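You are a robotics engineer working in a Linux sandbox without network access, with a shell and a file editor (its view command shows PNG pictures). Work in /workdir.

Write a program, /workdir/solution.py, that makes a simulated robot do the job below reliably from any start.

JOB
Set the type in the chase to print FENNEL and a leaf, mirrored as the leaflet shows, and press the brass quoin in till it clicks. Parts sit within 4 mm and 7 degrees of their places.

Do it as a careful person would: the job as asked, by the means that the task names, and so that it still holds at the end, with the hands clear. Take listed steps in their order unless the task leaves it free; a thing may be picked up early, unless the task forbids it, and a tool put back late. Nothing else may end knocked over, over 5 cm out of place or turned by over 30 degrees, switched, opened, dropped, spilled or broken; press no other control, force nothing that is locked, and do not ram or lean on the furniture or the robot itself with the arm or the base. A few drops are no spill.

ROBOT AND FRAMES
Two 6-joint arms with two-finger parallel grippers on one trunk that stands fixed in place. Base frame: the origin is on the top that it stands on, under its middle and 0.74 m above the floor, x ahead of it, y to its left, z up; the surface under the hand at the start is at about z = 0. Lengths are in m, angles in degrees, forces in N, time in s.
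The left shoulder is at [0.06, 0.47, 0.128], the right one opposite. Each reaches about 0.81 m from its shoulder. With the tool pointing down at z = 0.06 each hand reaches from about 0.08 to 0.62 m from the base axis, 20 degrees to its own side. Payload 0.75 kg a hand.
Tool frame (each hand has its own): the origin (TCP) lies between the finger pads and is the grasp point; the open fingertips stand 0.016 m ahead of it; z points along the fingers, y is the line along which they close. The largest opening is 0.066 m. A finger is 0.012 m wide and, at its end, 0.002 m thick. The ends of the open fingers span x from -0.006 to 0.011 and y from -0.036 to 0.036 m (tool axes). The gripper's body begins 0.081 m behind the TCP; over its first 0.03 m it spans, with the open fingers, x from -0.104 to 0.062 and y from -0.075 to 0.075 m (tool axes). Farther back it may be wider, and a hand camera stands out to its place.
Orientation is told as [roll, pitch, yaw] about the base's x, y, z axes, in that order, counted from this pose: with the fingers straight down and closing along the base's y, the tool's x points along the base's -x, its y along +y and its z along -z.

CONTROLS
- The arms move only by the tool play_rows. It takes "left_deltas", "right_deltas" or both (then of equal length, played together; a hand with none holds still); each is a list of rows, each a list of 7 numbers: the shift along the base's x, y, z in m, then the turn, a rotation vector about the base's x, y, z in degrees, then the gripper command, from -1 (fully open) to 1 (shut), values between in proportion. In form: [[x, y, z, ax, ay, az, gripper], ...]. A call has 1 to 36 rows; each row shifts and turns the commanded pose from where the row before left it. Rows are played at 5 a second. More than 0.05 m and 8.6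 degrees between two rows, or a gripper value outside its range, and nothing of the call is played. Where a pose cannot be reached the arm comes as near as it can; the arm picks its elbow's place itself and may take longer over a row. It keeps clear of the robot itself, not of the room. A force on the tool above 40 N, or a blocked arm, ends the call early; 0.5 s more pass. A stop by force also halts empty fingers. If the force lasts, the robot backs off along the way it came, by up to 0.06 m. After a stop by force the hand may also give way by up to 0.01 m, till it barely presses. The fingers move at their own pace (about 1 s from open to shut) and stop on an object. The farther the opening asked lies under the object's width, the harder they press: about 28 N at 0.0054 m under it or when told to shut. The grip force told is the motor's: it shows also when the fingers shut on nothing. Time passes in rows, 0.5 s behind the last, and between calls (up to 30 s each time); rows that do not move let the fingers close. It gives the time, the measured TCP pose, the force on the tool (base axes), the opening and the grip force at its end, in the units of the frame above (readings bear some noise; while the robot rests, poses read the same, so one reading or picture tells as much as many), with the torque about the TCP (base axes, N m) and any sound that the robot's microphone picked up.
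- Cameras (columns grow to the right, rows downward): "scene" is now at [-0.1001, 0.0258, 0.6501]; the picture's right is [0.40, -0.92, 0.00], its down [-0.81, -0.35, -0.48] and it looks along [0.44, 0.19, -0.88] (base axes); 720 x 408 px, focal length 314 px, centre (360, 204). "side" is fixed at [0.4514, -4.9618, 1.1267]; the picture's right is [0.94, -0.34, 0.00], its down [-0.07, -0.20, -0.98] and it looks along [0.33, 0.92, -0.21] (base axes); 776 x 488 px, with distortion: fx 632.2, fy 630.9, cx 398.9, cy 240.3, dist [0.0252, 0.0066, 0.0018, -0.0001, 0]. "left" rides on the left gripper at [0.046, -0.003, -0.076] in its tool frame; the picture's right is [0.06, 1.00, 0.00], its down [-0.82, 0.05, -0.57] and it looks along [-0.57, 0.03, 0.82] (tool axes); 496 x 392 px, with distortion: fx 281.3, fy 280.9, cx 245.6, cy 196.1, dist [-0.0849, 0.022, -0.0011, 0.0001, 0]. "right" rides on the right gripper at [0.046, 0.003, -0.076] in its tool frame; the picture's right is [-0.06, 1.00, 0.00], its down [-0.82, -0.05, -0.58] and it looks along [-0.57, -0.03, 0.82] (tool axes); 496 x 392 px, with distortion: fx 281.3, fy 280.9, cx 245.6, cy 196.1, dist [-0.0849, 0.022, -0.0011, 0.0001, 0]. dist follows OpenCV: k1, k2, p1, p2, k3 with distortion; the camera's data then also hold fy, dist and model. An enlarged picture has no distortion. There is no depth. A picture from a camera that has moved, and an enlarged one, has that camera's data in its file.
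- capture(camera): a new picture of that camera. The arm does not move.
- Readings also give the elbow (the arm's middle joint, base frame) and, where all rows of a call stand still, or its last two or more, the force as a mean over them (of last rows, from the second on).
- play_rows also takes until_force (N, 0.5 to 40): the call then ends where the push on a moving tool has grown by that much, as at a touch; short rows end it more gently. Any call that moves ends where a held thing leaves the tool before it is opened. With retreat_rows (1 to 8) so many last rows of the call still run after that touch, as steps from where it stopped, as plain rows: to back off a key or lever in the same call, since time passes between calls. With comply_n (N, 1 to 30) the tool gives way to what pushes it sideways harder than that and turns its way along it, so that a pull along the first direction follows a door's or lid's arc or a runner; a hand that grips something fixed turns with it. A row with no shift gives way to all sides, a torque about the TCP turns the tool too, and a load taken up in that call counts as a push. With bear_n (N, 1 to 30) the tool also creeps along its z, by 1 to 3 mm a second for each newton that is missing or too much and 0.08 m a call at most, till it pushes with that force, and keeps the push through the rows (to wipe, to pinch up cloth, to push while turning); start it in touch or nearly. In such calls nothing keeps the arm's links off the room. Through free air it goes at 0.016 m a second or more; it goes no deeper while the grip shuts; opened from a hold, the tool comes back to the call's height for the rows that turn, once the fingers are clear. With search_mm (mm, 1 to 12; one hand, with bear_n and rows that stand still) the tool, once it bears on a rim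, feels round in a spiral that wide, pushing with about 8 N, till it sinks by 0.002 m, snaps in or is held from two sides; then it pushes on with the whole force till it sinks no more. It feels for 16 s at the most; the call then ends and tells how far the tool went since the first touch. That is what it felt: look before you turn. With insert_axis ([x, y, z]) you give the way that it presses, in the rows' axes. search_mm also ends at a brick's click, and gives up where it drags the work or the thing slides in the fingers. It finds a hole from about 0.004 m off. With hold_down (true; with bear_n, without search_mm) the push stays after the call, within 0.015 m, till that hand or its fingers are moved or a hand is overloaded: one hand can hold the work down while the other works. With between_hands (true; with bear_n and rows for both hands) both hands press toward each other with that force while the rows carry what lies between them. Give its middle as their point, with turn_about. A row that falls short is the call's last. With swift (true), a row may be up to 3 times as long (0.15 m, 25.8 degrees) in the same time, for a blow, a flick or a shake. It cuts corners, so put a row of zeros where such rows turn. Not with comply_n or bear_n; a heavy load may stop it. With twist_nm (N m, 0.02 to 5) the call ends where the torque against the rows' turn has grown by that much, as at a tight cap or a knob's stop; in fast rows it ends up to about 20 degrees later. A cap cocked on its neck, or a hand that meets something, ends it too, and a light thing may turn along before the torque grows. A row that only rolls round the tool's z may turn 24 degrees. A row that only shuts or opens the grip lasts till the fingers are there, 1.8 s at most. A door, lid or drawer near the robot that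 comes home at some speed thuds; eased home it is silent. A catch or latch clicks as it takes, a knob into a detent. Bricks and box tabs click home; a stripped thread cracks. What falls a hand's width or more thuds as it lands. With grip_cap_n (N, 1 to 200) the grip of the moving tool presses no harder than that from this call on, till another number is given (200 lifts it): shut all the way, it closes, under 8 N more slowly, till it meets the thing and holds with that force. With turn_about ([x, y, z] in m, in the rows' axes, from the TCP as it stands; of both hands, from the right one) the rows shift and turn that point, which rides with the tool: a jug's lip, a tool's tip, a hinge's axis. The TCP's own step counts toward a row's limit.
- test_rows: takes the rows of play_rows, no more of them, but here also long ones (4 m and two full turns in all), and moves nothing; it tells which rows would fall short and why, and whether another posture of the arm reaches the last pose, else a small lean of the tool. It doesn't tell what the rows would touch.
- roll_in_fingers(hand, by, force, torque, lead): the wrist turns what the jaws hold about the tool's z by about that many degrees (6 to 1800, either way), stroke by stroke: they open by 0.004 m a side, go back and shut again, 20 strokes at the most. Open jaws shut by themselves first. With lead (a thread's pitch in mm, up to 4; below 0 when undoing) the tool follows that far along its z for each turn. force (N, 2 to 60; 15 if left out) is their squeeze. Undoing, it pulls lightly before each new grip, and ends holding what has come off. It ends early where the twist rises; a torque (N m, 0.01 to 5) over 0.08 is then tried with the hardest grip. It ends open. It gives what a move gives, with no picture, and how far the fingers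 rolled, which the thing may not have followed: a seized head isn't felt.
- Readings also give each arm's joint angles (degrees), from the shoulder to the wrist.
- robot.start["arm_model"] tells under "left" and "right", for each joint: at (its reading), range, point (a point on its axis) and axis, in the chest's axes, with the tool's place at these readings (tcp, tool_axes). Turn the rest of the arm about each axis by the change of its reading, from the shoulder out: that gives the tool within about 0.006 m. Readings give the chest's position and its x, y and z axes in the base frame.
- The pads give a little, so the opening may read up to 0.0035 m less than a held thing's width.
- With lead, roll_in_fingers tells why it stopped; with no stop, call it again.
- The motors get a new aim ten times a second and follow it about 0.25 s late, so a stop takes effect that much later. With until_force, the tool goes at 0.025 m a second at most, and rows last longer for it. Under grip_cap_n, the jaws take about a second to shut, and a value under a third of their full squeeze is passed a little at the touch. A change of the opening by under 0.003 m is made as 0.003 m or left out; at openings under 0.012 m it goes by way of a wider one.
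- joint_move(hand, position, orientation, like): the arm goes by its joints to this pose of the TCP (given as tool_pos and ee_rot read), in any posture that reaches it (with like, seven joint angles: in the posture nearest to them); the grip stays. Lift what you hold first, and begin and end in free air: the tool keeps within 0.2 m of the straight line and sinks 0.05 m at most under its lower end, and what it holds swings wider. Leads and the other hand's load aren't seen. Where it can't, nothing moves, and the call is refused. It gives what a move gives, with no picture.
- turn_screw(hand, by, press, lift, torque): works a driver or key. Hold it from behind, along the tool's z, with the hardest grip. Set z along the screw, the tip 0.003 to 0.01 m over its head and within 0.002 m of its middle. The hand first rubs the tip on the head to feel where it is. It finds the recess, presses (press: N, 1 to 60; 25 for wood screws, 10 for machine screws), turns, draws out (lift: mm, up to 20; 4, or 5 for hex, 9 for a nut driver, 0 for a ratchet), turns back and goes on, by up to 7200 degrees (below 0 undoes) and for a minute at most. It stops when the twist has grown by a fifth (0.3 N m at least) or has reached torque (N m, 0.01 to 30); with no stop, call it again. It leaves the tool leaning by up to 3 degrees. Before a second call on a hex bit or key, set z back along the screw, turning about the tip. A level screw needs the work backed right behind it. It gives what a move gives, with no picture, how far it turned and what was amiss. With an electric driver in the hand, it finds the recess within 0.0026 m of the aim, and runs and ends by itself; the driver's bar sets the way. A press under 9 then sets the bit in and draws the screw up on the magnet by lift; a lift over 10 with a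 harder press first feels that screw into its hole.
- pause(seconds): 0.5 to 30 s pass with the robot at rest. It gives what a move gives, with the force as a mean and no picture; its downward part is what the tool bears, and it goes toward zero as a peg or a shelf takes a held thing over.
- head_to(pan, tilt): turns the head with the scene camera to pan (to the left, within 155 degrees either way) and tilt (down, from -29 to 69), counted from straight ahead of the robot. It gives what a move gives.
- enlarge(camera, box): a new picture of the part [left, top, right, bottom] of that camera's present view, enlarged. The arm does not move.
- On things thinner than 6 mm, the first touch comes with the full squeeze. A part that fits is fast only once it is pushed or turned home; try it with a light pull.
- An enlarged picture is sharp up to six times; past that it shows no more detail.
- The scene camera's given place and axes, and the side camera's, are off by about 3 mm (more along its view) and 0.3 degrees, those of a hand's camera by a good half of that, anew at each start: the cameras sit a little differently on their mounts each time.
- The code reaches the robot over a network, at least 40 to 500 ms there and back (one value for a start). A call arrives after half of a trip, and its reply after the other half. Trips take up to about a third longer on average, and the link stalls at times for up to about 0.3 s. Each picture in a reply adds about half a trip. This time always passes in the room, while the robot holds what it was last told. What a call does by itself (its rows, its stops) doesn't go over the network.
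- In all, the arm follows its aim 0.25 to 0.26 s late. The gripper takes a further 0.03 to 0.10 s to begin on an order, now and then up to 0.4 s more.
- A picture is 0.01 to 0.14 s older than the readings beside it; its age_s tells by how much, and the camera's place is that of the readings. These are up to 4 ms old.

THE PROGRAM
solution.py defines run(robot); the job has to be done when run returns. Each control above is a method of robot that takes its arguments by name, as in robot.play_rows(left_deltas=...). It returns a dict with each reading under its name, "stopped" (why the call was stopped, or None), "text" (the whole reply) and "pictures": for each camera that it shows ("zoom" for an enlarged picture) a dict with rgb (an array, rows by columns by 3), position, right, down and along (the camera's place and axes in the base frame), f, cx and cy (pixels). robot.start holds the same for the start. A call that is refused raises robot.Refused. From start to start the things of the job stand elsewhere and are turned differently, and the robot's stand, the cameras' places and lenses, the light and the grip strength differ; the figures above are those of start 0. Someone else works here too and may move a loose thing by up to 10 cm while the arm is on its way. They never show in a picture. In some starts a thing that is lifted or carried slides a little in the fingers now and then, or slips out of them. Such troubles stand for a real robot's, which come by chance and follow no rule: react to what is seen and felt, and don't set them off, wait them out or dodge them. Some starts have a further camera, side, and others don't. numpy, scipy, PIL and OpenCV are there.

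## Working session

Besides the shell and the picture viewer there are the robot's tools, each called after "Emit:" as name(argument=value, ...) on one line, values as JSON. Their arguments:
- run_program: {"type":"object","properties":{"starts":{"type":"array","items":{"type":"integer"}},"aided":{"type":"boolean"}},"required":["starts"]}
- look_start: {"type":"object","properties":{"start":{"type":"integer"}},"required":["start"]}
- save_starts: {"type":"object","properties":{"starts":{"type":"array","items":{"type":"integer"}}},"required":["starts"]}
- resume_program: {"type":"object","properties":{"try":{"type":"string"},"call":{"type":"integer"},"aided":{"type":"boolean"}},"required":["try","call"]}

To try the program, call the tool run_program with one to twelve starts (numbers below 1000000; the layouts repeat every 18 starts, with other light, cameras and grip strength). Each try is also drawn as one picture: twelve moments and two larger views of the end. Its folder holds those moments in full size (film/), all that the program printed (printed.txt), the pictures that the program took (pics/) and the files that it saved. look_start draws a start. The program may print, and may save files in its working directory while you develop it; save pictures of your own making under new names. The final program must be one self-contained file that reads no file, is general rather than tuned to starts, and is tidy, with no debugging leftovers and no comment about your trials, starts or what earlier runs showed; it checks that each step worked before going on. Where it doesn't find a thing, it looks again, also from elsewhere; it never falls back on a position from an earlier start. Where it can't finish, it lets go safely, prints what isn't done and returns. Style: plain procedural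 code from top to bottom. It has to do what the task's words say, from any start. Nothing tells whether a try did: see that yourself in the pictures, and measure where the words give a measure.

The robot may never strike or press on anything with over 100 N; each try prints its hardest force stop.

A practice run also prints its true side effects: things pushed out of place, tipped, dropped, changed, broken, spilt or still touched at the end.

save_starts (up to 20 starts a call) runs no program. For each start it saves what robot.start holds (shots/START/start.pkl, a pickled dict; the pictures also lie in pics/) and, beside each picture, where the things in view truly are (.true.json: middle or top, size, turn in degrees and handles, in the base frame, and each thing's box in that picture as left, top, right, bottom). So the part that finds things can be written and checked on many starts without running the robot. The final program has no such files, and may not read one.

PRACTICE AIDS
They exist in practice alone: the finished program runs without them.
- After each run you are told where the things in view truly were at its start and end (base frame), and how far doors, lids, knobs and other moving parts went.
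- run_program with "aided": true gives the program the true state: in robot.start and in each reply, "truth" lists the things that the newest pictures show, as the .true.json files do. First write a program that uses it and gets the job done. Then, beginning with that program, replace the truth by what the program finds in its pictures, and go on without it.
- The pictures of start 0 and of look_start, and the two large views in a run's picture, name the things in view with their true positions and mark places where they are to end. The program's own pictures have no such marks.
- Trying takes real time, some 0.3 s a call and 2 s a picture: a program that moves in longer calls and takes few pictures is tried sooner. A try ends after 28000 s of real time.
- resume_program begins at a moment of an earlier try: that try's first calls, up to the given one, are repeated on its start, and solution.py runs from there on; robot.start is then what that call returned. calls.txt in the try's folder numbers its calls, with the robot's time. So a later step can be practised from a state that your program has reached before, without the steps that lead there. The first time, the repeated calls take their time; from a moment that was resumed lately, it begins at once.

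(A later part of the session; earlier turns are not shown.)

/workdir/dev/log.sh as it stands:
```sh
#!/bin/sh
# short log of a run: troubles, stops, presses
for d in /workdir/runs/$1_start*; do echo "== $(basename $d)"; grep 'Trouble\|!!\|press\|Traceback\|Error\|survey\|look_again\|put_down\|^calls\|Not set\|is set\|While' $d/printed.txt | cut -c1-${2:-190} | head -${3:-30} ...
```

Emit:
run_program(starts=[34,35,36,42,43,50])

```text
start 34: the program ran to its end; ended at 705 s after 396 calls; force stops 0; side effects: none; picture: runs/019_start34/film.png
truly, at the start (base frame, m): leaf ornament block middle [0.081, 0.257, 0.012], turned 139.0 degrees; letter l block middle [0.168, 0.029, 0.012], turned -158.0 degrees; letter e block middle [0.155, -0.183, 0.012], turned -158.0 degrees; letter n block middle [0.351, 0.357, 0.012], turned 169.0 degrees; letter n block middle [0.274, 0.34, 0.012], turned -26.0 degrees; letter e block middle [0.259, -0.192, 0.012], turned 46.0 degrees; letter f block middle [0.164, 0.203, 0.012], turned 157.0 degrees; brass quoin middle [0.381, -0.045, 0.01], turned 121.0 degrees; yard calathea middle [0.673, -0.505, 0.095], turned -111.0 degrees; letter t block middle [0.37, 0.17, 0.012], turned -90.0 degrees; leaflet middle [0.608, 0.18, 0.133], turned -105.0 degrees; type chase middle [0.275, 0.1, 0.011], turned -90.0 degrees
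truly, at the end (base frame, m): leaf ornament block middle [0.276, 0.157, 0.023], turned -90.0 degrees; letter l block middle [0.275, 0.131, 0.023], turned -90.0 degrees; letter e block middle [0.276, 0.111, 0.023], turned -90.0 degrees; letter n block middle [0.275, 0.086, 0.023], turned 90.0 degrees; letter n block middle [0.275, 0.058, 0.023], turned -90.0 degrees; letter e block middle [0.275, 0.033, 0.023], turned -90.0 degrees; letter f block middle [0.275, 0.012, 0.023], turned -90.0 degrees; brass quoin middle [0.275, 0.186, 0.021], turned 91.0 degrees; letter t block middle [0.37, 0.17, 0.012], turned -90.0 degrees; type chase middle [0.275, 0.1, 0.011], turned -90.0 degrees; yard calathea middle [0.673, -0.505, 0.095], turned -111.0 degrees; leaflet middle [0.608, 0.18, 0.133], turned -105.0 degrees
 None snap
  [394] press 15 [(array([ 6.8, -1.5, 16.6,  0.9,  0.2, -3.6]), [3.1, -1.6, 16.9]), (array([ 6.9, -1.7, 15.7,  1. , -0. , -3.6]), [0.5, -0.1, 16.4])]
  [395] sight_chase 0.84 [ 1.4 -0.7  0.2 -0.1 -0.1 -0.1]
  [395] check_seat quoin v116 0.73 [-87.2  -0.1  12.5  -0.6   1.4   0.4] want -86.5
The line is set and the quoin has clicked.
......................................................................................................................................................
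......................................................................................................................................................
......................................................................................................................................................
......................................................................................................................................................
......................................................................................................................................................
......................................................................................................................................................
......................................................................................................................................................
......................................................................................................................................................
......................................................................................................................................................
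......................................................................................................................................................
......................................................................................................................................................
......................................................................................................................................................
......................................................................................................................................................
......................................................................................................................................................
calls 396 views 117 cpu 57 clock [704.9]

start 35: the program ran to its end; ended at 494 s after 337 calls; force stops 0; side effects: none; picture: runs/019_start35/film.png
truly, at the start (base frame, m): leaf ornament block middle [0.128, 0.226, 0.012], turned -130.0 degrees; letter l block middle [0.243, -0.112, 0.012], turned -69.0 degrees; letter e block middle [0.415, -0.031, 0.012], turned -160.0 degrees; letter n block middle [0.364, 0.46, 0.012], turned -103.0 degrees; letter n block middle [0.129, 0.019, 0.012], turned -120.0 degrees; letter e block middle [0.094, -0.195, 0.012], turned 121.0 degrees; letter f block middle [0.329, 0.343, 0.012], turned -130.0 degrees; brass quoin middle [0.198, -0.036, 0.01], turned 179.0 degrees; letter h block middle [0.37, 0.03, 0.012], turned -90.0 degrees; type chase middle [0.275, 0.1, 0.011], turned -90.0 degrees; letter t block middle [0.37, 0.17, 0.012], turned -90.0 degrees; leaflet middle [0.635, 0.108, 0.133], turned -81.0 degrees
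truly, at the end (base frame, m): leaf ornament block middle [0.275, 0.157, 0.023], turned -90.0 degrees; letter l block middle [0.275, 0.131, 0.023], turned -90.0 degrees; letter e block middle [0.275, 0.111, 0.023], turned -90.0 degrees; letter n block middle [0.275, 0.058, 0.023], turned -90.0 degrees; letter n block middle [0.275, 0.086, 0.023], turned 90.0 degrees; letter e block middle [0.275, 0.033, 0.023], turned -90.0 degrees; letter f block middle [0.276, 0.012, 0.023], turned -90.0 degrees; brass quoin middle [0.275, 0.187, 0.021], turned -90.0 degrees; letter t block middle [0.37, 0.17, 0.012], turned -90.0 degrees; type chase middle [0.275, 0.1, 0.011], turned -90.0 degrees; yard calathea middle [0.673, -0.505, 0.095], turned -111.0 degrees
3 None snap
  [335] press 15 [(array([ 8. ,  2.7, 14.5,  1.9,  0.5, -2.4]), [1.4, -3.3, 12.4]), (array([ 7.9,  2.6, 13.3,  2. ,  0.3, -2.2]), [-0.2, -1.4, 17.7])]
  [336] sight_chase 0.84 [ 0.3 -1.4  0.9 -0.1  0.3  0.1]
  [336] check_seat quoin v91 0.74 [-87.3  -0.3  12.7   0.1   2.   -0.3] want -86.5
The line is set and the quoin has clicked.
......................................................................................................................................................
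......................................................................................................................................................
......................................................................................................................................................
......................................................................................................................................................
......................................................................................................................................................
......................................................................................................................................................
......................................................................................................................................................
......................................................................................................................................................
......................................................................................................................................................
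......................................................................................................................................................
......................................................................................................................................................
......................................................................................................................................................
......................................................................................................................................................
......................................................................................................................................................
calls 337 views 92 cpu 41 clock [493.8]

start 36: the program ran to its end; ended at 653 s after 415 calls; force stops 0; side effects: none; picture: runs/019_start36/film.png
truly, at the start (base frame, m): leaf ornament block middle [0.218, 0.495, 0.012], turned -62.0 degrees; letter l block middle [0.37, -0.02, 0.012], turned 46.0 degrees; letter e block middle [0.278, -0.056, 0.012], turned 100.0 degrees; letter n block middle [0.366, 0.346, 0.012], turned 100.0 degrees; letter n block middle [0.104, 0.241, 0.012], turned 7.0 degrees; letter e block middle [0.229, -0.168, 0.012], turned -57.0 degrees; letter f block middle [0.33, 0.477, 0.012], turned -45.0 degrees; brass quoin middle [0.225, -0.099, 0.01], turned 19.0 degrees; yard calathea middle [0.673, -0.455, 0.095], turned -111.0 degrees; letter t block middle [0.37, 0.22, 0.012], turned -90.0 degrees; leaflet middle [0.576, 0.268, 0.133], turned -99.0 degrees; type chase middle [0.275, 0.15, 0.011], turned -90.0 degrees; letter h block middle [0.37, 0.08, 0.012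], turned -90.0 degrees
truly, at the end (base frame, m): leaf ornament block middle [0.276, 0.207, 0.023], turned -90.0 degrees; letter l block middle [0.275, 0.181, 0.023], turned -90.0 degrees; letter e block middle [0.275, 0.161, 0.023], turned -90.0 degrees; letter n block middle [0.275, 0.108, 0.023], turned -90.0 degrees; letter n block middle [0.275, 0.136, 0.023], turned -90.0 degrees; letter e block middle [0.275, 0.083, 0.023], turned -90.0 degrees; letter f block middle [0.275, 0.062, 0.023], turned -90.0 degrees; brass quoin middle [0.275, 0.237, 0.021], turned -91.0 degrees; letter t block middle [0.37, 0.22, 0.012], turned -90.0 degrees; leaflet middle [0.576, 0.268, 0.133], turned -99.0 degrees; type chase middle [0.275, 0.15, 0.011], turned -90.0 degrees; yard calathea middle [0.673, -0.455, 0.095], turned -111.0 degrees; letter h block middle [0.37, 0.08, 0.012], turned -90.0 degrees
 None snap
  [413] press 22 [(array([ 1.1, -8.6, 16.2, -2.2,  0.7, -2.2]), [-2.6, 4.3, 14.7]), (array([ 0.6, -9.2, 15.1, -2.3,  0.6, -2.1]), [-4.5, 5.7, 22.6])]
  [414] sight_chase 0.84 [ 2.5 -1.4  1.1 -0.3  0.  -0.1]
  [414] check_seat quoin v118 0.74 [-87.4  -0.2  13.    0.    2.6  -0.8] want -86.5
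The line is set and the quoin has clicked.
......................................................................................................................................................
......................................................................................................................................................
......................................................................................................................................................
......................................................................................................................................................
......................................................................................................................................................
......................................................................................................................................................
......................................................................................................................................................
......................................................................................................................................................
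......................................................................................................................................................
......................................................................................................................................................
......................................................................................................................................................
......................................................................................................................................................
......................................................................................................................................................
......................................................................................................................................................
calls 415 views 119 cpu 58 clock [653.3]

start 42: the program ran to its end; ended at 510 s after 338 calls; force stops 0; side effects: none; picture: runs/019_start42/film.png
truly, at the start (base frame, m): leaf ornament block middle [0.326, 0.347, 0.012], turned -50.0 degrees; letter l block middle [0.134, 0.143, 0.012], turned -16.0 degrees; letter e block middle [0.293, -0.225, 0.012], turned -7.0 degrees; letter n block middle [0.188, 0.133, 0.012], turned 6.0 degrees; letter n block middle [0.417, 0.098, 0.012], turned 58.0 degrees; letter e block middle [0.276, -0.093, 0.012], turned 123.0 degrees; letter f block middle [0.439, 0.349, 0.012], turned 174.0 degrees; brass quoin middle [0.199, -0.005, 0.01], turned -99.0 degrees; letter h block middle [0.37, 0.03, 0.012], turned -90.0 degrees; type chase middle [0.275, 0.1, 0.011], turned -90.0 degrees; letter t block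 middle [0.37, 0.17, 0.012], turned -90.0 degrees; leaflet middle [0.636, 0.118, 0.133], turned -83.0 degrees
truly, at the end (base frame, m): leaf ornament block middle [0.275, 0.157, 0.023], turned -90.0 degrees; letter l block middle [0.276, 0.131, 0.023], turned -90.0 degrees; letter e block middle [0.275, 0.033, 0.023], turned -90.0 degrees; letter n block middle [0.275, 0.058, 0.023], turned -90.0 degrees; letter n block middle [0.276, 0.086, 0.023], turned 90.0 degrees; letter e block middle [0.275, 0.111, 0.023], turned -90.0 degrees; letter f block middle [0.275, 0.012, 0.023], turned -90.0 degrees; brass quoin middle [0.275, 0.187, 0.021], turned -90.0 degrees; letter t block middle [0.37, 0.17, 0.012], turned -90.0 degrees; type chase middle [0.275, 0.1, 0.011], turned -90.0 degrees; yard calathea middle [0.673, -0.505, 0.095], turned -111.0 degrees
334 None snap
  [336] press 15 [(array([ 2.2,  4.6, 15.6,  2.3,  2.4, -4. ]), [0.8, 0.2, 11.1]), (array([ 3. ,  4.8, 14.7,  2.6,  2.1, -4. ]), [2.3, -0.1, 19.2])]
  [337] sight_chase 0.86 [-0.5 -1.1  0.3 -0.   0.4  0.1]
  [337] check_seat quoin v93 0.71 [-87.4  -0.2  12.8   0.8   2.3   0.4] want -86.5
The line is set and the quoin has clicked.
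......................................................................................................................................................
......................................................................................................................................................
......................................................................................................................................................
......................................................................................................................................................
......................................................................................................................................................
......................................................................................................................................................
......................................................................................................................................................
......................................................................................................................................................
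......................................................................................................................................................
......................................................................................................................................................
......................................................................................................................................................
......................................................................................................................................................
......................................................................................................................................................
......................................................................................................................................................
calls 338 views 94 cpu 41 clock [509.8]

start 43: the program ran to its end; ended at 469 s after 313 calls; force stops 0; side effects: none; picture: runs/019_start43/film.png
truly, at the start (base frame, m): leaf ornament block middle [0.121, 0.153, 0.012], turned -9.0 degrees; letter l block middle [0.323, -0.01, 0.012], turned 95.0 degrees; letter e block middle [0.251, -0.21, 0.012], turned 28.0 degrees; letter n block middle [0.272, 0.374, 0.012], turned -12.0 degrees; letter n block middle [0.437, 0.494, 0.012], turned 90.0 degrees; letter e block middle [0.382, 0.0, 0.012], turned 75.0 degrees; letter f block middle [0.093, 0.207, 0.012], turned -138.0 degrees; brass quoin middle [0.152, 0.092, 0.01], turned 100.0 degrees; letter t block middle [0.37, 0.22, 0.012], turned -90.0 degrees; yard calathea middle [0.673, -0.455, 0.095], turned -111.0 degrees; type chase middle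 [0.275, 0.15, 0.011], turned -90.0 degrees; leaflet middle [0.572, 0.181, 0.133], turned -74.0 degrees; letter h block middle [0.37, 0.08, 0.012], turned -90.0 degrees
truly, at the end (base frame, m): leaf ornament block middle [0.276, 0.207, 0.023], turned -90.0 degrees; letter l block middle [0.275, 0.181, 0.023], turned -90.0 degrees; letter e block middle [0.275, 0.083, 0.023], turned -90.0 degrees; letter n block middle [0.276, 0.108, 0.023], turned -90.0 degrees; letter n block middle [0.276, 0.136, 0.023], turned -90.0 degrees; letter e block middle [0.275, 0.161, 0.023], turned -90.0 degrees; letter f block middle [0.275, 0.062, 0.023], turned -90.0 degrees; brass quoin middle [0.275, 0.237, 0.021], turned 90.0 degrees; letter t block middle [0.37, 0.22, 0.012], turned -90.0 degrees; type chase middle [0.275, 0.15, 0.011], turned -90.0 degrees; yard calathea middle [0.673, -0.455, 0.095], turned -111.0 degrees; leaflet middle [0.572, 0.181, 0.133], turned -74.0 degrees; letter h block middle [0.37, 0.08, 0.012], turned -90.0 degrees
09 None snap
  [311] press 15 [(array([ 2. , -1. , 17.2,  0.2,  1.3,  1. ]), [1.4, -0.9, 12.2]), (array([ 2.1, -1. , 15.9,  0.2,  1.2,  1.4]), [-2.8, 4.3, 19.1])]
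  [312] sight_chase 0.86 [ 2.6 -0.5  0.2 -0.1  0.4 -0.2]
  [312] check_seat quoin v88 0.78 [-87.2  -0.3  12.2   0.3   1.6   0. ] want -86.5
The line is set and the quoin has clicked.
......................................................................................................................................................
......................................................................................................................................................
......................................................................................................................................................
......................................................................................................................................................
......................................................................................................................................................
......................................................................................................................................................
......................................................................................................................................................
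......................................................................................................................................................
......................................................................................................................................................
......................................................................................................................................................
......................................................................................................................................................
......................................................................................................................................................
......................................................................................................................................................
......................................................................................................................................................
calls 313 views 89 cpu 40 clock [468.9]

start 50: the program ran to its end; ended at 639 s after 401 calls; force stops 0; side effects: none; picture: runs/019_start50/film.png
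truly, at the start (base frame, m): leaf ornament block middle [0.108, 0.184, 0.012], turned -12.0 degrees; letter l block middle [0.283, -0.071, 0.012], turned -126.0 degrees; letter e block middle [0.267, -0.28, 0.012], turned -46.0 degrees; letter n block middle [0.288, 0.44, 0.012], turned 118.0 degrees; letter n block middle [0.408, 0.256, 0.012], turned 149.0 degrees; letter e block middle [0.155, -0.057, 0.012], turned 72.0 degrees; letter f block middle [0.268, 0.33, 0.012], turned -90.0 degrees; brass quoin middle [0.387, -0.048, 0.01], turned -178.0 degrees; yard calathea middle [0.673, -0.505, 0.095], turned -111.0 degrees; letter t block middle [0.37, 0.17, 0.012], turned -90.0 degrees; type chase middle [0.275, 0.1, 0.011], turned -90.0 degrees; letter h block middle [0.37, 0.03, 0.012], turned -90.0 degrees; leaflet middle [0.624, 0.096, 0.133], turned -78.0 degrees
truly, at the end (base frame, m): leaf ornament block middle [0.276, 0.157, 0.023], turned -90.0 degrees; letter l block middle [0.276, 0.131, 0.023], turned -90.0 degrees; letter e block middle [0.276, 0.111, 0.023], turned -90.0 degrees; letter n block middle [0.275, 0.058, 0.023], turned -90.0 degrees; letter n block middle [0.275, 0.086, 0.023], turned 90.0 degrees; letter e block middle [0.275, 0.033, 0.023], turned -90.0 degrees; letter f block middle [0.276, 0.012, 0.023], turned -90.0 degrees; brass quoin middle [0.275, 0.187, 0.021], turned 89.0 degrees; letter t block middle [0.37, 0.17, 0.012], turned -90.0 degrees; type chase middle [0.275, 0.1, 0.011], turned -90.0 degrees; yard calathea middle [0.673, -0.505, 0.095], turned -111.0 degrees
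 None snap
  [399] press 15 [(array([ 3.1,  0.6, 17. , -0.6, -1.5,  1.1]), [2.6, -1.8, 12.4]), (array([ 3.2,  0.4, 16.1, -0.4, -1.7,  1.2]), [-0.8, 1.4, 17.5])]
  [400] sight_chase 0.83 [ 1.1 -1.5  1.2 -0.4 -0.2  0.1]
  [400] check_seat quoin v121 0.76 [-87.6  -0.2  13.9   0.1   1.1  -0.7] want -86.5
The line is set and the quoin has clicked.
......................................................................................................................................................
......................................................................................................................................................
......................................................................................................................................................
......................................................................................................................................................
......................................................................................................................................................
......................................................................................................................................................
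......................................................................................................................................................
......................................................................................................................................................
......................................................................................................................................................
......................................................................................................................................................
......................................................................................................................................................
......................................................................................................................................................
......................................................................................................................................................
......................................................................................................................................................
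calls 401 views 122 cpu 60 clock [639.0]
```

```bash
cd /workdir && sh dev/log.sh 019 170 24
```

```text
== 019_start34
  [54] survey [ -0.4  -0.2   0.3   1.    0.3   2.8  -1.1  -0.3  -0.    3.1   0.8   4.7 273.6 100.4 -90.1] missing []
  [105] put_down right [129. -40.  18.   0.   0.   1.]
  [179] put_down left [324. 352.  20.   0.   0.  90.]
  [229] put_down right [130. -40.  19.   0.   0.   0.]
  [299] put_down left [ 102.  245.   19.   -0.   -0. -135.]
Trouble: the quoin does not lie where it did.
  [343] look_again quoin 
  [363] put_down right [170. -40.  20.   0.   0.  45.]
   !! 392 None snap
  [394] press 15 [(array([ 6.8, -1.5, 16.6,  0.9,  0.2, -3.6]), [3.1, -1.6, 16.9]), (array([ 6.9, -1.7, 15.7,  1. , -0. , -3.6]), [0.5, -0.1, 16.4])]
The line is set and the quoin has clicked.
calls 396 views 117 cpu 57 clock [704.9]
== 019_start35
  [53] survey [ -1.1  -0.4   0.3   2.    0.8   0.4   0.1  -0.2   0.4   0.6  -0.6  -4.3 274.3 101.4 -89.9] missing []
  [106] put_down right [114. -56.  19.   0.   0. -45.]
  [209] put_down right [157.  36.  20.   0.   0. -46.]
  [258] put_down right [159.  36.  21.  -0.  -0. -90.]
   !! 333 None snap
  [335] press 15 [(array([ 8. ,  2.7, 14.5,  1.9,  0.5, -2.4]), [1.4, -3.3, 12.4]), (array([ 7.9,  2.6, 13.3,  2. ,  0.3, -2.2]), [-0.2, -1.4, 17.7])]
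The line is set and the quoin has clicked.
calls 337 views 92 cpu 41 clock [493.8]
== 019_start36
  [57] survey [ -0.3  -0.1  -0.1  -1.   -1.6   2.6  -0.3   0.   -0.3   2.4  -3.1   2.1 284.7 154.4 -89.4] missing []
  [79] put_down left [311. 395.  21.   0.   0. -89.]
  [125] put_down right [ 174.  -39.   20.   -0.   -0. -136.]
Trouble: the E does not lie where it did.
  [210] look_again E 
  [236] put_down right [234. -24.  21.   0.   0.  46.]
  [284] put_down left [237. -26.  20.   0.   0.  45.]
  [326] put_down left [236. 392.  20.  -0.  -0. -91.]
  [371] put_down right [235. -26.  20.   0.   0.  45.]
  [403] press 15 [(array([ 2.3, -7. , 16. , -2.3,  0.8, -2.1]), [0.7, -2.1, 13.8]), (array([ 2.3, -6.9, 15.8, -2.1,  0.7, -2.2]), [-0.2, -2.0, 20.4])]
   !! 411 None snap
  [413] press 22 [(array([ 1.1, -8.6, 16.2, -2.2,  0.7, -2.2]), [-2.6, 4.3, 14.7]), (array([ 0.6, -9.2, 15.1, -2.3,  0.6, -2.1]), [-4.5, 5.7, 22.6])]
The line is set and the quoin has clicked.
calls 415 views 119 cpu 58 clock [653.3]
== 019_start42
  [46] survey [ -0.6  -0.5   0.2   3.5  -0.7   0.6  -0.5  -0.3  -0.    1.   -0.4   0.9 274.1  96.3 -90.3] missing []
  [70] put_down left [ 280.  274.   18.   -0.   -0. -135.]
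Trouble: the E does not lie where it did.
  [104] look_again E 
  [122] put_down right [129.  33.  19.   0.   0.   0.]
  [223] put_down right [130.  32.  19.   0.   0.   0.]
  [285] put_down left [326. 351.  20.   0.   0.   0.]
   !! 334 None snap
  [336] press 15 [(array([ 2.2,  4.6, 15.6,  2.3,  2.4, -4. ]), [0.8, 0.2, 11.1]), (array([ 3. ,  4.8, 14.7,  2.6,  2.1, -4. ]), [2.3, -0.1, 19.2])]
The line is set and the quoin has clicked.
calls 338 views 94 cpu 41 clock [509.8]
== 019_start43
  [56] survey [ -0.8  -0.2   0.3   1.6  -1.2  -1.9  -0.8  -0.    0.1   1.3  -1.    2.7 279.7 150.5 -88.8] missing []
  [104] put_down right [189. -40.  19.   0.   0.  45.]
  [206] put_down right [192. -39.  19.   0.   0.  45.]
   !! 309 None snap
  [311] press 15 [(array([ 2. , -1. , 17.2,  0.2,  1.3,  1. ]), [1.4, -0.9, 12.2]), (array([ 2.1, -1. , 15.9,  0.2,  1.2,  1.4]), [-2.8, 4.3, 19.1])]
The line is set and the quoin has clicked.
calls 313 views 89 cpu 40 clock [468.9]
== 019_start50
  [59] survey [  0.3  -0.1   0.3  -1.8   0.5   0.7  -1.7  -0.2  -0.    4.2   1.7   2.6 274.3 104.6 -90. ] missing []
Trouble: the N does not lie where it did.
  [149] look_again N 
  [174] put_down left [325. 291.  21.   0.   0.  90.]
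  [225] put_down right [ 159.  -45.   19.   -0.   -0. -135.]
  [275] put_down right [ 160.  -43.   20.   -0.   -0. -134.]
Trouble: the quoin does not lie where it did.
  [344] look_again quoin 
  [367] put_down right [157. -43.  19.   0.   0. 135.]
   !! 397 None snap
  [399] press 15 [(array([ 3.1,  0.6, 17. , -0.6, -1.5,  1.1]), [2.6, -1.8, 12.4]), (array([ 3.2,  0.4, 16.1, -0.4, -1.7,  1.2]), [-0.8, 1.4, 17.5])]
The line is set and the quoin has clicked.
calls 401 views 122 cpu 60 clock [639.0]
```

View /workdir/runs/019_start50/film.png

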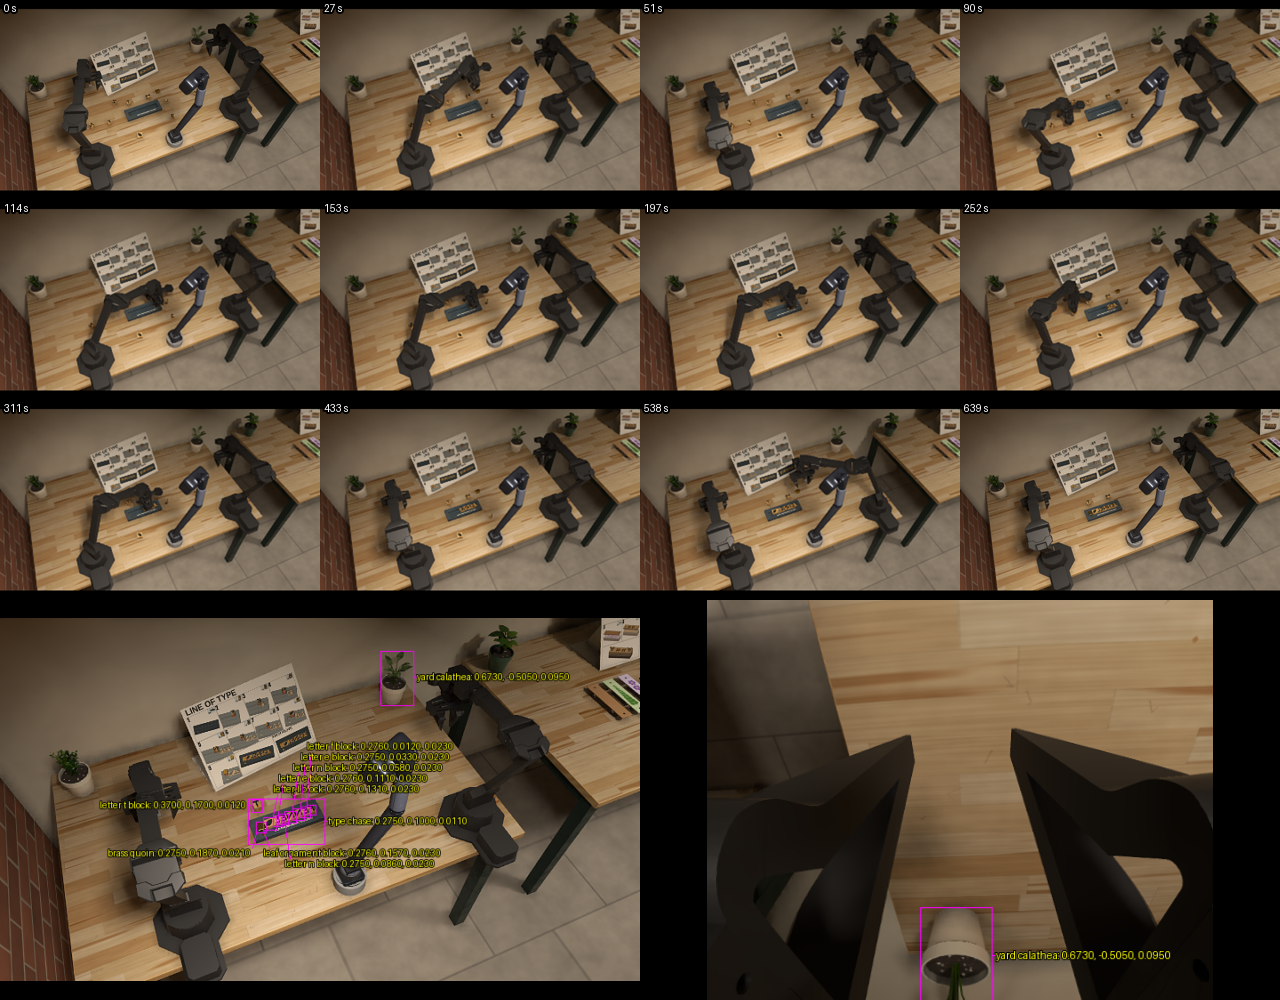

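Emit:
run_program(starts=[101,102,103,104,105,106,107,108,109,110,111,112])

```text
start 101: the program ran to its end; ended at 623 s after 413 calls; force stops 0; side effects: none; picture: runs/020_start101/film.png
truly, at the start (base frame, m): leaf ornament block middle [0.127, 0.355, 0.012], turned 121.0 degrees; letter l block middle [0.258, -0.15, 0.012], turned -71.0 degrees; letter e block middle [0.329, -0.109, 0.012], turned -17.0 degrees; letter n block middle [0.391, 0.104, 0.012], turned -145.0 degrees; letter n block middle [0.418, 0.201, 0.012], turned -10.0 degrees; letter e block middle [0.052, 0.075, 0.012], turned -25.0 degrees; letter f block middle [0.301, 0.315, 0.012], turned -83.0 degrees; brass quoin middle [0.158, 0.053, 0.01], turned -104.0 degrees; letter t block middle [0.37, 0.17, 0.012], turned -90.0 degrees; yard calathea middle [0.673, -0.505, 0.095], turned -111.0 degrees; type chase middle [0.275, 0.1, 0.011], turned -90.0 degrees; leaflet middle [0.612, 0.166, 0.133], turned -108.0 degrees; letter h block middle [0.37, 0.03, 0.012], turned -90.0 degrees
truly, at the end (base frame, m): leaf ornament block middle [0.276, 0.157, 0.023], turned -90.0 degrees; letter l block middle [0.275, 0.131, 0.023], turned -90.0 degrees; letter e block middle [0.275, 0.033, 0.023], turned -90.0 degrees; letter n block middle [0.275, 0.058, 0.023], turned -90.0 degrees; letter n block middle [0.275, 0.086, 0.023], turned 90.0 degrees; letter e block middle [0.275, 0.111, 0.023], turned -90.0 degrees; letter f block middle [0.275, 0.012, 0.023], turned -90.0 degrees; brass quoin middle [0.275, 0.186, 0.021], turned -90.0 degrees; letter t block middle [0.37, 0.17, 0.012], turned -90.0 degrees; yard calathea middle [0.673, -0.505, 0.095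], turned -111.0 degrees; type chase middle [0.275, 0.1, 0.011], turned -90.0 degrees
None snap
  [411] press 15 [(array([ 6.9,  0.2, 18.4, -0.7, -1.5,  0.8]), [5.6, -6.9, 16.6]), (array([ 6.4, -0.9, 17.7, -0.8, -1.6,  0.9]), [-0.4, -0.8, 21.1])]
  [412] sight_chase 0.85 [ 0.1 -1.8 -0.  -0.3  0.5  0.1]
  [412] check_seat quoin v121 0.72 [-87.4  -0.2  13.1   0.3   2.2  -0.1] want -86.5
The line is set and the quoin has clicked.
......................................................................................................................................................
......................................................................................................................................................
......................................................................................................................................................
......................................................................................................................................................
......................................................................................................................................................
......................................................................................................................................................
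......................................................................................................................................................
......................................................................................................................................................
......................................................................................................................................................
......................................................................................................................................................
......................................................................................................................................................
......................................................................................................................................................
......................................................................................................................................................
......................................................................................................................................................
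calls 413 views 122 cpu 63 clock [623.1]

start 102: the program ran to its end; ended at 667 s after 337 calls; force stops 0; side effects: none; picture: runs/020_start102/film.png
truly, at the start (base frame, m): leaf ornament block middle [0.156, 0.023, 0.012], turned -79.0 degrees; letter l block middle [0.431, 0.02, 0.012], turned 137.0 degrees; letter e block middle [0.182, 0.273, 0.012], turned -43.0 degrees; letter n block middle [0.292, 0.419, 0.012], turned 104.0 degrees; letter n block middle [0.452, 0.352, 0.012], turned 134.0 degrees; letter e block middle [0.332, -0.079, 0.012], turned 87.0 degrees; letter f block middle [0.193, 0.203, 0.012], turned 69.0 degrees; brass quoin middle [0.446, -0.037, 0.01], turned 76.0 degrees; letter t block middle [0.37, 0.22, 0.012], turned -90.0 degrees; type chase middle [0.275, 0.15, 0.011], turned -90.0 degrees; yard calathea middle [0.673, -0.455, 0.095], turned -111.0 degrees; letter h block middle [0.37, 0.08, 0.012], turned -90.0 degrees; leaflet middle [0.644, 0.16, 0.133], turned -88.0 degrees
truly, at the end (base frame, m): leaf ornament block middle [0.276, 0.207, 0.023], turned -90.0 degrees; letter l block middle [0.275, 0.181, 0.023], turned -90.0 degrees; letter e block middle [0.275, 0.083, 0.023], turned -90.0 degrees; letter n block middle [0.275, 0.108, 0.023], turned -90.0 degrees; letter n block middle [0.275, 0.136, 0.023], turned -90.0 degrees; letter e block middle [0.275, 0.161, 0.023], turned -90.0 degrees; letter f block middle [0.275, 0.062, 0.023], turned -90.0 degrees; brass quoin middle [0.275, 0.236, 0.021], turned -91.0 degrees; letter t block middle [0.37, 0.22, 0.012], turned -90.0 degrees; type chase middle [0.275, 0.15, 0.011], turned -90.0 degrees; yard calathea middle [0.673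, -0.455, 0.095], turned -111.0 degrees; letter h block middle [0.37, 0.08, 0.012], turned -90.0 degrees
32 None snap
  [335] press 15 [(array([ 1.3, -2.1, 15.8, -0.2,  0.3,  2.4]), [-1.1, 0.3, 22.1]), (array([ 1.3, -2.1, 15.8, -0.2,  0.3,  2.3]), [-2.6, 2.3, 21.0])]
  [336] sight_chase 0.86 [ 0.2  0.3  0.3  0.1  0.5 -0.2]
  [336] check_seat quoin v92 0.68 [-87.2  -0.3  12.2   0.7   2.1  -0.9] want -86.5
The line is set and the quoin has clicked.
......................................................................................................................................................
......................................................................................................................................................
......................................................................................................................................................
......................................................................................................................................................
......................................................................................................................................................
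......................................................................................................................................................
......................................................................................................................................................
......................................................................................................................................................
......................................................................................................................................................
......................................................................................................................................................
......................................................................................................................................................
......................................................................................................................................................
......................................................................................................................................................
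......................................................................................................................................................
calls 337 views 93 cpu 45 clock [667.2]

start 103: the program ran to its end; ended at 632 s after 326 calls; force stops 0; side effects: none; picture: runs/020_start103/film.png
truly, at the start (base frame, m): leaf ornament block middle [0.21, 0.238, 0.012], turned -128.0 degrees; letter l block middle [0.125, -0.084, 0.012], turned -145.0 degrees; letter e block middle [0.319, -0.078, 0.012], turned -59.0 degrees; letter n block middle [0.079, 0.293, 0.012], turned 71.0 degrees; letter n block middle [0.387, 0.268, 0.012], turned 6.0 degrees; letter e block middle [0.093, -0.034, 0.012], turned 86.0 degrees; letter f block middle [0.236, 0.322, 0.012], turned -169.0 degrees; brass quoin middle [0.155, -0.281, 0.01], turned 164.0 degrees; yard calathea middle [0.623, -0.555, 0.095], turned -111.0 degrees; yard fern middle [0.63, 0.65, 0.1], turned -178.0 degrees; letter t block middle [0.32, 0.12, 0.012], turned -90.0 degrees; leaflet middle [0.573, 0.142, 0.133], turned -81.0 degrees
truly, at the end (base frame, m): leaf ornament block middle [0.226, 0.107, 0.023], turned -90.0 degrees; letter l block middle [0.225, 0.081, 0.023], turned -90.0 degrees; letter e block middle [0.225, -0.017, 0.023], turned -90.0 degrees; letter n block middle [0.225, 0.036, 0.023], turned 90.0 degrees; letter n block middle [0.225, 0.008, 0.023], turned 90.0 degrees; letter e block middle [0.225, 0.061, 0.023], turned -90.0 degrees; letter f block middle [0.225, -0.038, 0.023], turned -90.0 degrees; brass quoin middle [0.225, 0.136, 0.021], turned -91.0 degrees; yard calathea middle [0.623, -0.555, 0.095], turned -111.0 degrees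; letter t block middle [0.32, 0.12, 0.012], turned -90.0 degrees; yard fern middle [0.63, 0.65, 0.1], turned -178.0 degrees; leaflet middle [0.573, 0.142, 0.133], turned -81.0 degrees
322 None snap
  [324] press 15 [(array([ 2.6,  2.7, 15.5, -0.2,  0.3,  1. ]), [0.7, -3.0, 13.0]), (array([ 2.6,  2.8, 14.7, -0.1,  0.1,  1. ]), [0.1, 0.0, 18.0])]
  [325] sight_chase 0.78 [ 0.4 -1.4  1.5 -0.7 -0.4  0.4]
  [325] check_seat quoin v98 0.73 [-87.6  -0.   14.3  -0.3   1.   -0.6] want -86.5
The line is set and the quoin has clicked.
......................................................................................................................................................
......................................................................................................................................................
......................................................................................................................................................
......................................................................................................................................................
......................................................................................................................................................
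......................................................................................................................................................
......................................................................................................................................................
......................................................................................................................................................
......................................................................................................................................................
......................................................................................................................................................
......................................................................................................................................................
......................................................................................................................................................
......................................................................................................................................................
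......................................................................................................................................................
calls 326 views 99 cpu 51 clock [631.3]

start 104: the program ran to its end; ended at 643 s after 367 calls; force stops 0; side effects: none; picture: runs/020_start104/film.png
truly, at the start (base frame, m): leaf ornament block middle [0.108, 0.184, 0.012], turned -12.0 degrees; letter l block middle [0.283, -0.071, 0.012], turned -126.0 degrees; letter e block middle [0.267, -0.28, 0.012], turned -46.0 degrees; letter n block middle [0.289, 0.44, 0.012], turned 118.0 degrees; letter n block middle [0.408, 0.256, 0.012], turned 149.0 degrees; letter e block middle [0.155, -0.057, 0.012], turned 72.0 degrees; letter f block middle [0.269, 0.33, 0.012], turned -90.0 degrees; brass quoin middle [0.387, -0.048, 0.01], turned -178.0 degrees; letter h block middle [0.37, 0.03, 0.012], turned -90.0 degrees; type chase middle [0.275, 0.1, 0.011], turned -90.0 degrees; letter t block middle [0.37, 0.17, 0.012], turned -90.0 degrees; leaflet middle [0.624, 0.096, 0.133], turned -78.0 degrees
truly, at the end (base frame, m): leaf ornament block middle [0.275, 0.157, 0.023], turned -90.0 degrees; letter l block middle [0.275, 0.131, 0.023], turned -90.0 degrees; letter e block middle [0.275, 0.111, 0.023], turned -90.0 degrees; letter n block middle [0.275, 0.058, 0.023], turned -90.0 degrees; letter n block middle [0.275, 0.086, 0.023], turned 90.0 degrees; letter e block middle [0.275, 0.033, 0.023], turned -90.0 degrees; letter f block middle [0.275, 0.012, 0.023], turned -90.0 degrees; brass quoin middle [0.275, 0.186, 0.021], turned 90.0 degrees; letter t block middle [0.37, 0.17, 0.012], turned -90.0 degrees; yard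 calathea middle [0.673, -0.505, 0.095], turned -111.0 degrees; type chase middle [0.275, 0.1, 0.011], turned -90.0 degrees
363 None snap
  [365] press 15 [(array([ 6.9, -0.6, 17.2, -1.1, -1.1,  1.9]), [2.2, -1.4, 10.3]), (array([ 7. , -1. , 16. , -1. , -1.3,  1.8]), [0.5, 0.8, 17.3])]
  [366] sight_chase 0.80 [-0.3 -0.4  1.3 -0.3 -0.   0.1]
  [366] check_seat quoin v98 0.67 [-87.3  -0.1  13.   -0.4   0.3   0.2] want -86.5
The line is set and the quoin has clicked.
......................................................................................................................................................
......................................................................................................................................................
......................................................................................................................................................
......................................................................................................................................................
......................................................................................................................................................
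......................................................................................................................................................
......................................................................................................................................................
......................................................................................................................................................
......................................................................................................................................................
......................................................................................................................................................
......................................................................................................................................................
......................................................................................................................................................
......................................................................................................................................................
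......................................................................................................................................................
calls 367 views 99 cpu 51 clock [642.8]

start 105: the program ran to its end; ended at 569 s after 350 calls; force stops 0; side effects: none; picture: runs/020_start105/film.png
truly, at the start (base frame, m): leaf ornament block middle [0.101, 0.086, 0.012], turned 121.0 degrees; letter l block middle [0.25, -0.202, 0.012], turned 84.0 degrees; letter e block middle [0.234, -0.354, 0.012], turned 21.0 degrees; letter n block middle [0.273, 0.207, 0.012], turned -84.0 degrees; letter n block middle [0.036, 0.256, 0.012], turned 172.0 degrees; letter e block middle [0.028, -0.094, 0.012], turned -173.0 degrees; letter f block middle [0.374, 0.026, 0.012], turned 80.0 degrees; brass quoin middle [0.427, -0.011, 0.01], turned -125.0 degrees; letter t block middle [0.32, 0.12, 0.012], turned -90.0 degrees; letter h block middle [0.32, -0.02, 0.012], turned -90.0 degrees; type chase middle [0.225, 0.05, 0.011], turned -90.0 degrees; leaflet middle [0.569, 0.139, 0.133], turned -92.0 degrees
truly, at the end (base frame, m): leaf ornament block middle [0.225, 0.107, 0.023], turned -90.0 degrees; letter l block middle [0.225, 0.081, 0.023], turned -90.0 degrees; letter e block middle [0.225, -0.017, 0.023], turned -90.0 degrees; letter n block middle [0.225, 0.008, 0.023], turned 90.0 degrees; letter n block middle [0.225, 0.036, 0.023], turned 90.0 degrees; letter e block middle [0.225, 0.061, 0.023], turned -90.0 degrees; letter f block middle [0.225, -0.038, 0.023], turned -90.0 degrees; brass quoin middle [0.225, 0.136, 0.021], turned -91.0 degrees; yard calathea middle [0.623, -0.555, 0.095], turned -111.0 degrees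; letter t block middle [0.32, 0.12, 0.012], turned -90.0 degrees; yard fern middle [0.63, 0.65, 0.1], turned -178.0 degrees; leaflet middle [0.569, 0.139, 0.133], turned -92.0 degrees
 None snap
  [348] press 15 [(array([ 7.2,  0.9, 16.6, -0.3, -1. ,  3. ]), [1.3, -0.4, 10.1]), (array([ 7.3,  1. , 15.7, -0.2, -1.2,  2.9]), [-0.8, 2.3, 16.8])]
  [349] sight_chase 0.85 [-0.9  0.4  1.2 -0.   0.4  0.1]
  [349] check_seat quoin v106 0.77 [-87.5  -0.2  13.1   0.7   2.2  -0.9] want -86.5
The line is set and the quoin has clicked.
......................................................................................................................................................
......................................................................................................................................................
......................................................................................................................................................
......................................................................................................................................................
......................................................................................................................................................
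......................................................................................................................................................
......................................................................................................................................................
......................................................................................................................................................
......................................................................................................................................................
......................................................................................................................................................
......................................................................................................................................................
......................................................................................................................................................
......................................................................................................................................................
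......................................................................................................................................................
calls 350 views 107 cpu 56 clock [568.9]

start 106: the program ran to its end; ended at 643 s after 388 calls; force stops 0; side effects: none; picture: runs/020_start106/film.png
truly, at the start (base frame, m): leaf ornament block middle [0.081, 0.257, 0.012], turned 139.0 degrees; letter l block middle [0.168, 0.029, 0.012], turned -158.0 degrees; letter e block middle [0.155, -0.183, 0.012], turned -158.0 degrees; letter n block middle [0.351, 0.357, 0.012], turned 169.0 degrees; letter n block middle [0.274, 0.34, 0.012], turned -26.0 degrees; letter e block middle [0.259, -0.192, 0.012], turned 46.0 degrees; letter f block middle [0.164, 0.203, 0.012], turned 157.0 degrees; brass quoin middle [0.381, -0.045, 0.01], turned 121.0 degrees; letter h block middle [0.37, 0.03, 0.012], turned -90.0 degrees; type chase middle [0.275, 0.1, 0.011], turned -90.0 degrees; letter t block middle [0.37, 0.17, 0.012], turned -90.0 degrees; leaflet middle [0.608, 0.18, 0.133], turned -105.0 degrees
truly, at the end (base frame, m): leaf ornament block middle [0.275, 0.157, 0.023], turned -90.0 degrees; letter l block middle [0.275, 0.131, 0.023], turned -90.0 degrees; letter e block middle [0.275, 0.111, 0.023], turned -90.0 degrees; letter n block middle [0.275, 0.086, 0.023], turned 90.0 degrees; letter n block middle [0.275, 0.058, 0.023], turned -90.0 degrees; letter e block middle [0.275, 0.033, 0.023], turned -90.0 degrees; letter f block middle [0.276, 0.012, 0.023], turned -90.0 degrees; brass quoin middle [0.275, 0.186, 0.021], turned 89.0 degrees; letter t block middle [0.37, 0.17, 0.012], turned -90.0 degrees; type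 chase middle [0.275, 0.1, 0.011], turned -90.0 degrees; yard calathea middle [0.673, -0.505, 0.095], turned -111.0 degrees; leaflet middle [0.608, 0.18, 0.133], turned -105.0 degrees
None snap
  [386] press 15 [(array([ 7.7, -1.5, 16.8,  0.9, -0.1, -3.6]), [-0.6, -0.9, 14.2]), (array([ 7.7, -1.9, 15.9,  1. , -0.3, -3.9]), [-4.1, 3.3, 15.9])]
  [387] sight_chase 0.78 [ 1.7  1.9 -0.2  0.1  0.7 -0.1]
  [387] check_seat quoin v102 0.79 [-87.   -0.5  12.1   0.4  -3.2  -0.7] want -86.5
The line is set and the quoin has clicked.
......................................................................................................................................................
......................................................................................................................................................
......................................................................................................................................................
......................................................................................................................................................
......................................................................................................................................................
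......................................................................................................................................................
......................................................................................................................................................
......................................................................................................................................................
......................................................................................................................................................
......................................................................................................................................................
......................................................................................................................................................
......................................................................................................................................................
......................................................................................................................................................
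......................................................................................................................................................
calls 388 views 103 cpu 49 clock [642.9]

start 107: the program ran to its end; ended at 543 s after 359 calls; force stops 0; side effects: none; picture: runs/020_start107/film.png
truly, at the start (base frame, m): leaf ornament block middle [0.128, 0.226, 0.012], turned -130.0 degrees; letter l block middle [0.243, -0.112, 0.012], turned -69.0 degrees; letter e block middle [0.415, -0.031, 0.012], turned -160.0 degrees; letter n block middle [0.364, 0.46, 0.012], turned -103.0 degrees; letter n block middle [0.129, 0.019, 0.012], turned -120.0 degrees; letter e block middle [0.094, -0.195, 0.012], turned 121.0 degrees; letter f block middle [0.329, 0.343, 0.012], turned -130.0 degrees; brass quoin middle [0.198, -0.036, 0.01], turned 179.0 degrees; yard calathea middle [0.673, -0.505, 0.095], turned -111.0 degrees; letter t block middle [0.37, 0.17, 0.012], turned -90.0 degrees
truly, at the end (base frame, m): leaf ornament block middle [0.276, 0.157, 0.023], turned -90.0 degrees; letter l block middle [0.275, 0.131, 0.023], turned -90.0 degrees; letter e block middle [0.275, 0.111, 0.023], turned -90.0 degrees; letter n block middle [0.275, 0.058, 0.023], turned -90.0 degrees; letter n block middle [0.275, 0.086, 0.023], turned 90.0 degrees; letter e block middle [0.275, 0.033, 0.023], turned -90.0 degrees; letter f block middle [0.275, 0.012, 0.023], turned -90.0 degrees; brass quoin middle [0.275, 0.186, 0.021], turned -90.0 degrees; letter t block middle [0.37, 0.17, 0.012], turned -90.0 degrees; type chase middle [0.275, 0.1, 0.011], turned -90.0 degrees; yard calathea middle [0.673, -0.505, 0.095], turned -111.0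 degrees
 None snap
  [357] press 22 [(array([ 7. ,  6. , 14.6,  2.3,  0.6, -2.5]), [0.8, -3.2, 12.5]), (array([ 7.5,  6.6, 13.3,  2.6,  0.2, -2.3]), [-2.6, 1.6, 24.4])]
  [358] sight_chase 0.86 [-0.2 -1.5  1.5 -0.4  0.   0.1]
  [358] check_seat quoin v102 0.76 [-87.4  -0.1  12.8   0.4   1.6  -0.3] want -86.5
The line is set and the quoin has clicked.
......................................................................................................................................................
......................................................................................................................................................
......................................................................................................................................................
......................................................................................................................................................
......................................................................................................................................................
......................................................................................................................................................
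......................................................................................................................................................
......................................................................................................................................................
......................................................................................................................................................
......................................................................................................................................................
......................................................................................................................................................
......................................................................................................................................................
......................................................................................................................................................
......................................................................................................................................................
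calls 359 views 103 cpu 51 clock [543.4]

start 108: the program ran to its end; ended at 610 s after 398 calls; force stops 0; side effects: none; picture: runs/020_start108/film.png
truly, at the start (base frame, m): leaf ornament block middle [0.218, 0.495, 0.012], turned -62.0 degrees; letter l block middle [0.37, -0.02, 0.012], turned 46.0 degrees; letter e block middle [0.278, -0.056, 0.012], turned 100.0 degrees; letter n block middle [0.366, 0.346, 0.012], turned 100.0 degrees; letter n block middle [0.104, 0.241, 0.012], turned 7.0 degrees; letter e block middle [0.229, -0.168, 0.012], turned -57.0 degrees; letter f block middle [0.33, 0.477, 0.012], turned -45.0 degrees; brass quoin middle [0.225, -0.099, 0.01], turned 19.0 degrees; letter t block middle [0.37, 0.22, 0.012], turned -90.0 degrees; yard calathea middle [0.673, -0.455, 0.095], turned -111.0 degrees; leaflet middle [0.576, 0.268, 0.133], turned -99.0 degrees; type chase middle [0.275, 0.15, 0.011], turned -90.0 degrees; letter h block middle [0.37, 0.08, 0.012], turned -90.0 degrees
truly, at the end (base frame, m): leaf ornament block middle [0.275, 0.207, 0.023], turned -90.0 degrees; letter l block middle [0.275, 0.181, 0.023], turned -90.0 degrees; letter e block middle [0.275, 0.161, 0.023], turned -90.0 degrees; letter n block middle [0.275, 0.108, 0.023], turned -90.0 degrees; letter n block middle [0.275, 0.136, 0.023], turned -90.0 degrees; letter e block middle [0.275, 0.083, 0.023], turned -90.0 degrees; letter f block middle [0.275, 0.062, 0.023], turned -90.0 degrees; brass quoin middle [0.275, 0.236, 0.021], turned -90.0 degrees; letter t block middle [0.37, 0.22, 0.012], turned -90.0 degrees; leaflet middle [0.576, 0.268, 0.133], turned -99.0 degrees; type chase middle [0.275, 0.15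, 0.011], turned -90.0 degrees; yard calathea middle [0.673, -0.455, 0.095], turned -111.0 degrees; letter h block middle [0.37, 0.08, 0.012], turned -90.0 degrees
 None snap
  [396] press 15 [(array([-1. , -9.3, 15.1, -2.3,  0.6, -2. ]), [2.8, -0.2, 20.8]), (array([-0.9, -9.3, 15.1, -2.2,  0.6, -2. ]), [-0.4, 0.8, 18.6])]
  [397] sight_chase 0.83 [ 2.2 -1.   0.9 -0.1  0.1 -0. ]
  [397] check_seat quoin v109 0.73 [-87.3  -0.3  12.8   0.2   2.2  -0.1] want -86.5
The line is set and the quoin has clicked.
......................................................................................................................................................
......................................................................................................................................................
......................................................................................................................................................
......................................................................................................................................................
......................................................................................................................................................
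......................................................................................................................................................
......................................................................................................................................................
......................................................................................................................................................
......................................................................................................................................................
......................................................................................................................................................
......................................................................................................................................................
......................................................................................................................................................
......................................................................................................................................................
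......................................................................................................................................................
calls 398 views 110 cpu 56 clock [610.0]

start 109: the program ran to its end; ended at 506 s after 336 calls; force stops 0; side effects: none; picture: runs/020_start109/film.png
truly, at the start (base frame, m): leaf ornament block middle [0.323, 0.136, 0.012], turned -175.0 degrees; letter l block middle [0.2, -0.151, 0.012], turned -68.0 degrees; letter e block middle [0.389, 0.042, 0.012], turned -9.0 degrees; letter n block middle [0.352, 0.476, 0.012], turned -135.0 degrees; letter n block middle [0.348, 0.374, 0.012], turned -97.0 degrees; letter e block middle [0.133, -0.008, 0.012], turned -11.0 degrees; letter f block middle [0.205, 0.356, 0.012], turned 74.0 degrees; brass quoin middle [0.273, -0.088, 0.01], turned 142.0 degrees; yard calathea middle [0.623, -0.455, 0.095], turned -111.0 degrees; letter t block middle [0.32, 0.22, 0.012], turned -90.0 degrees; type chase middle [0.225, 0.15, 0.011], turned -90.0 degrees
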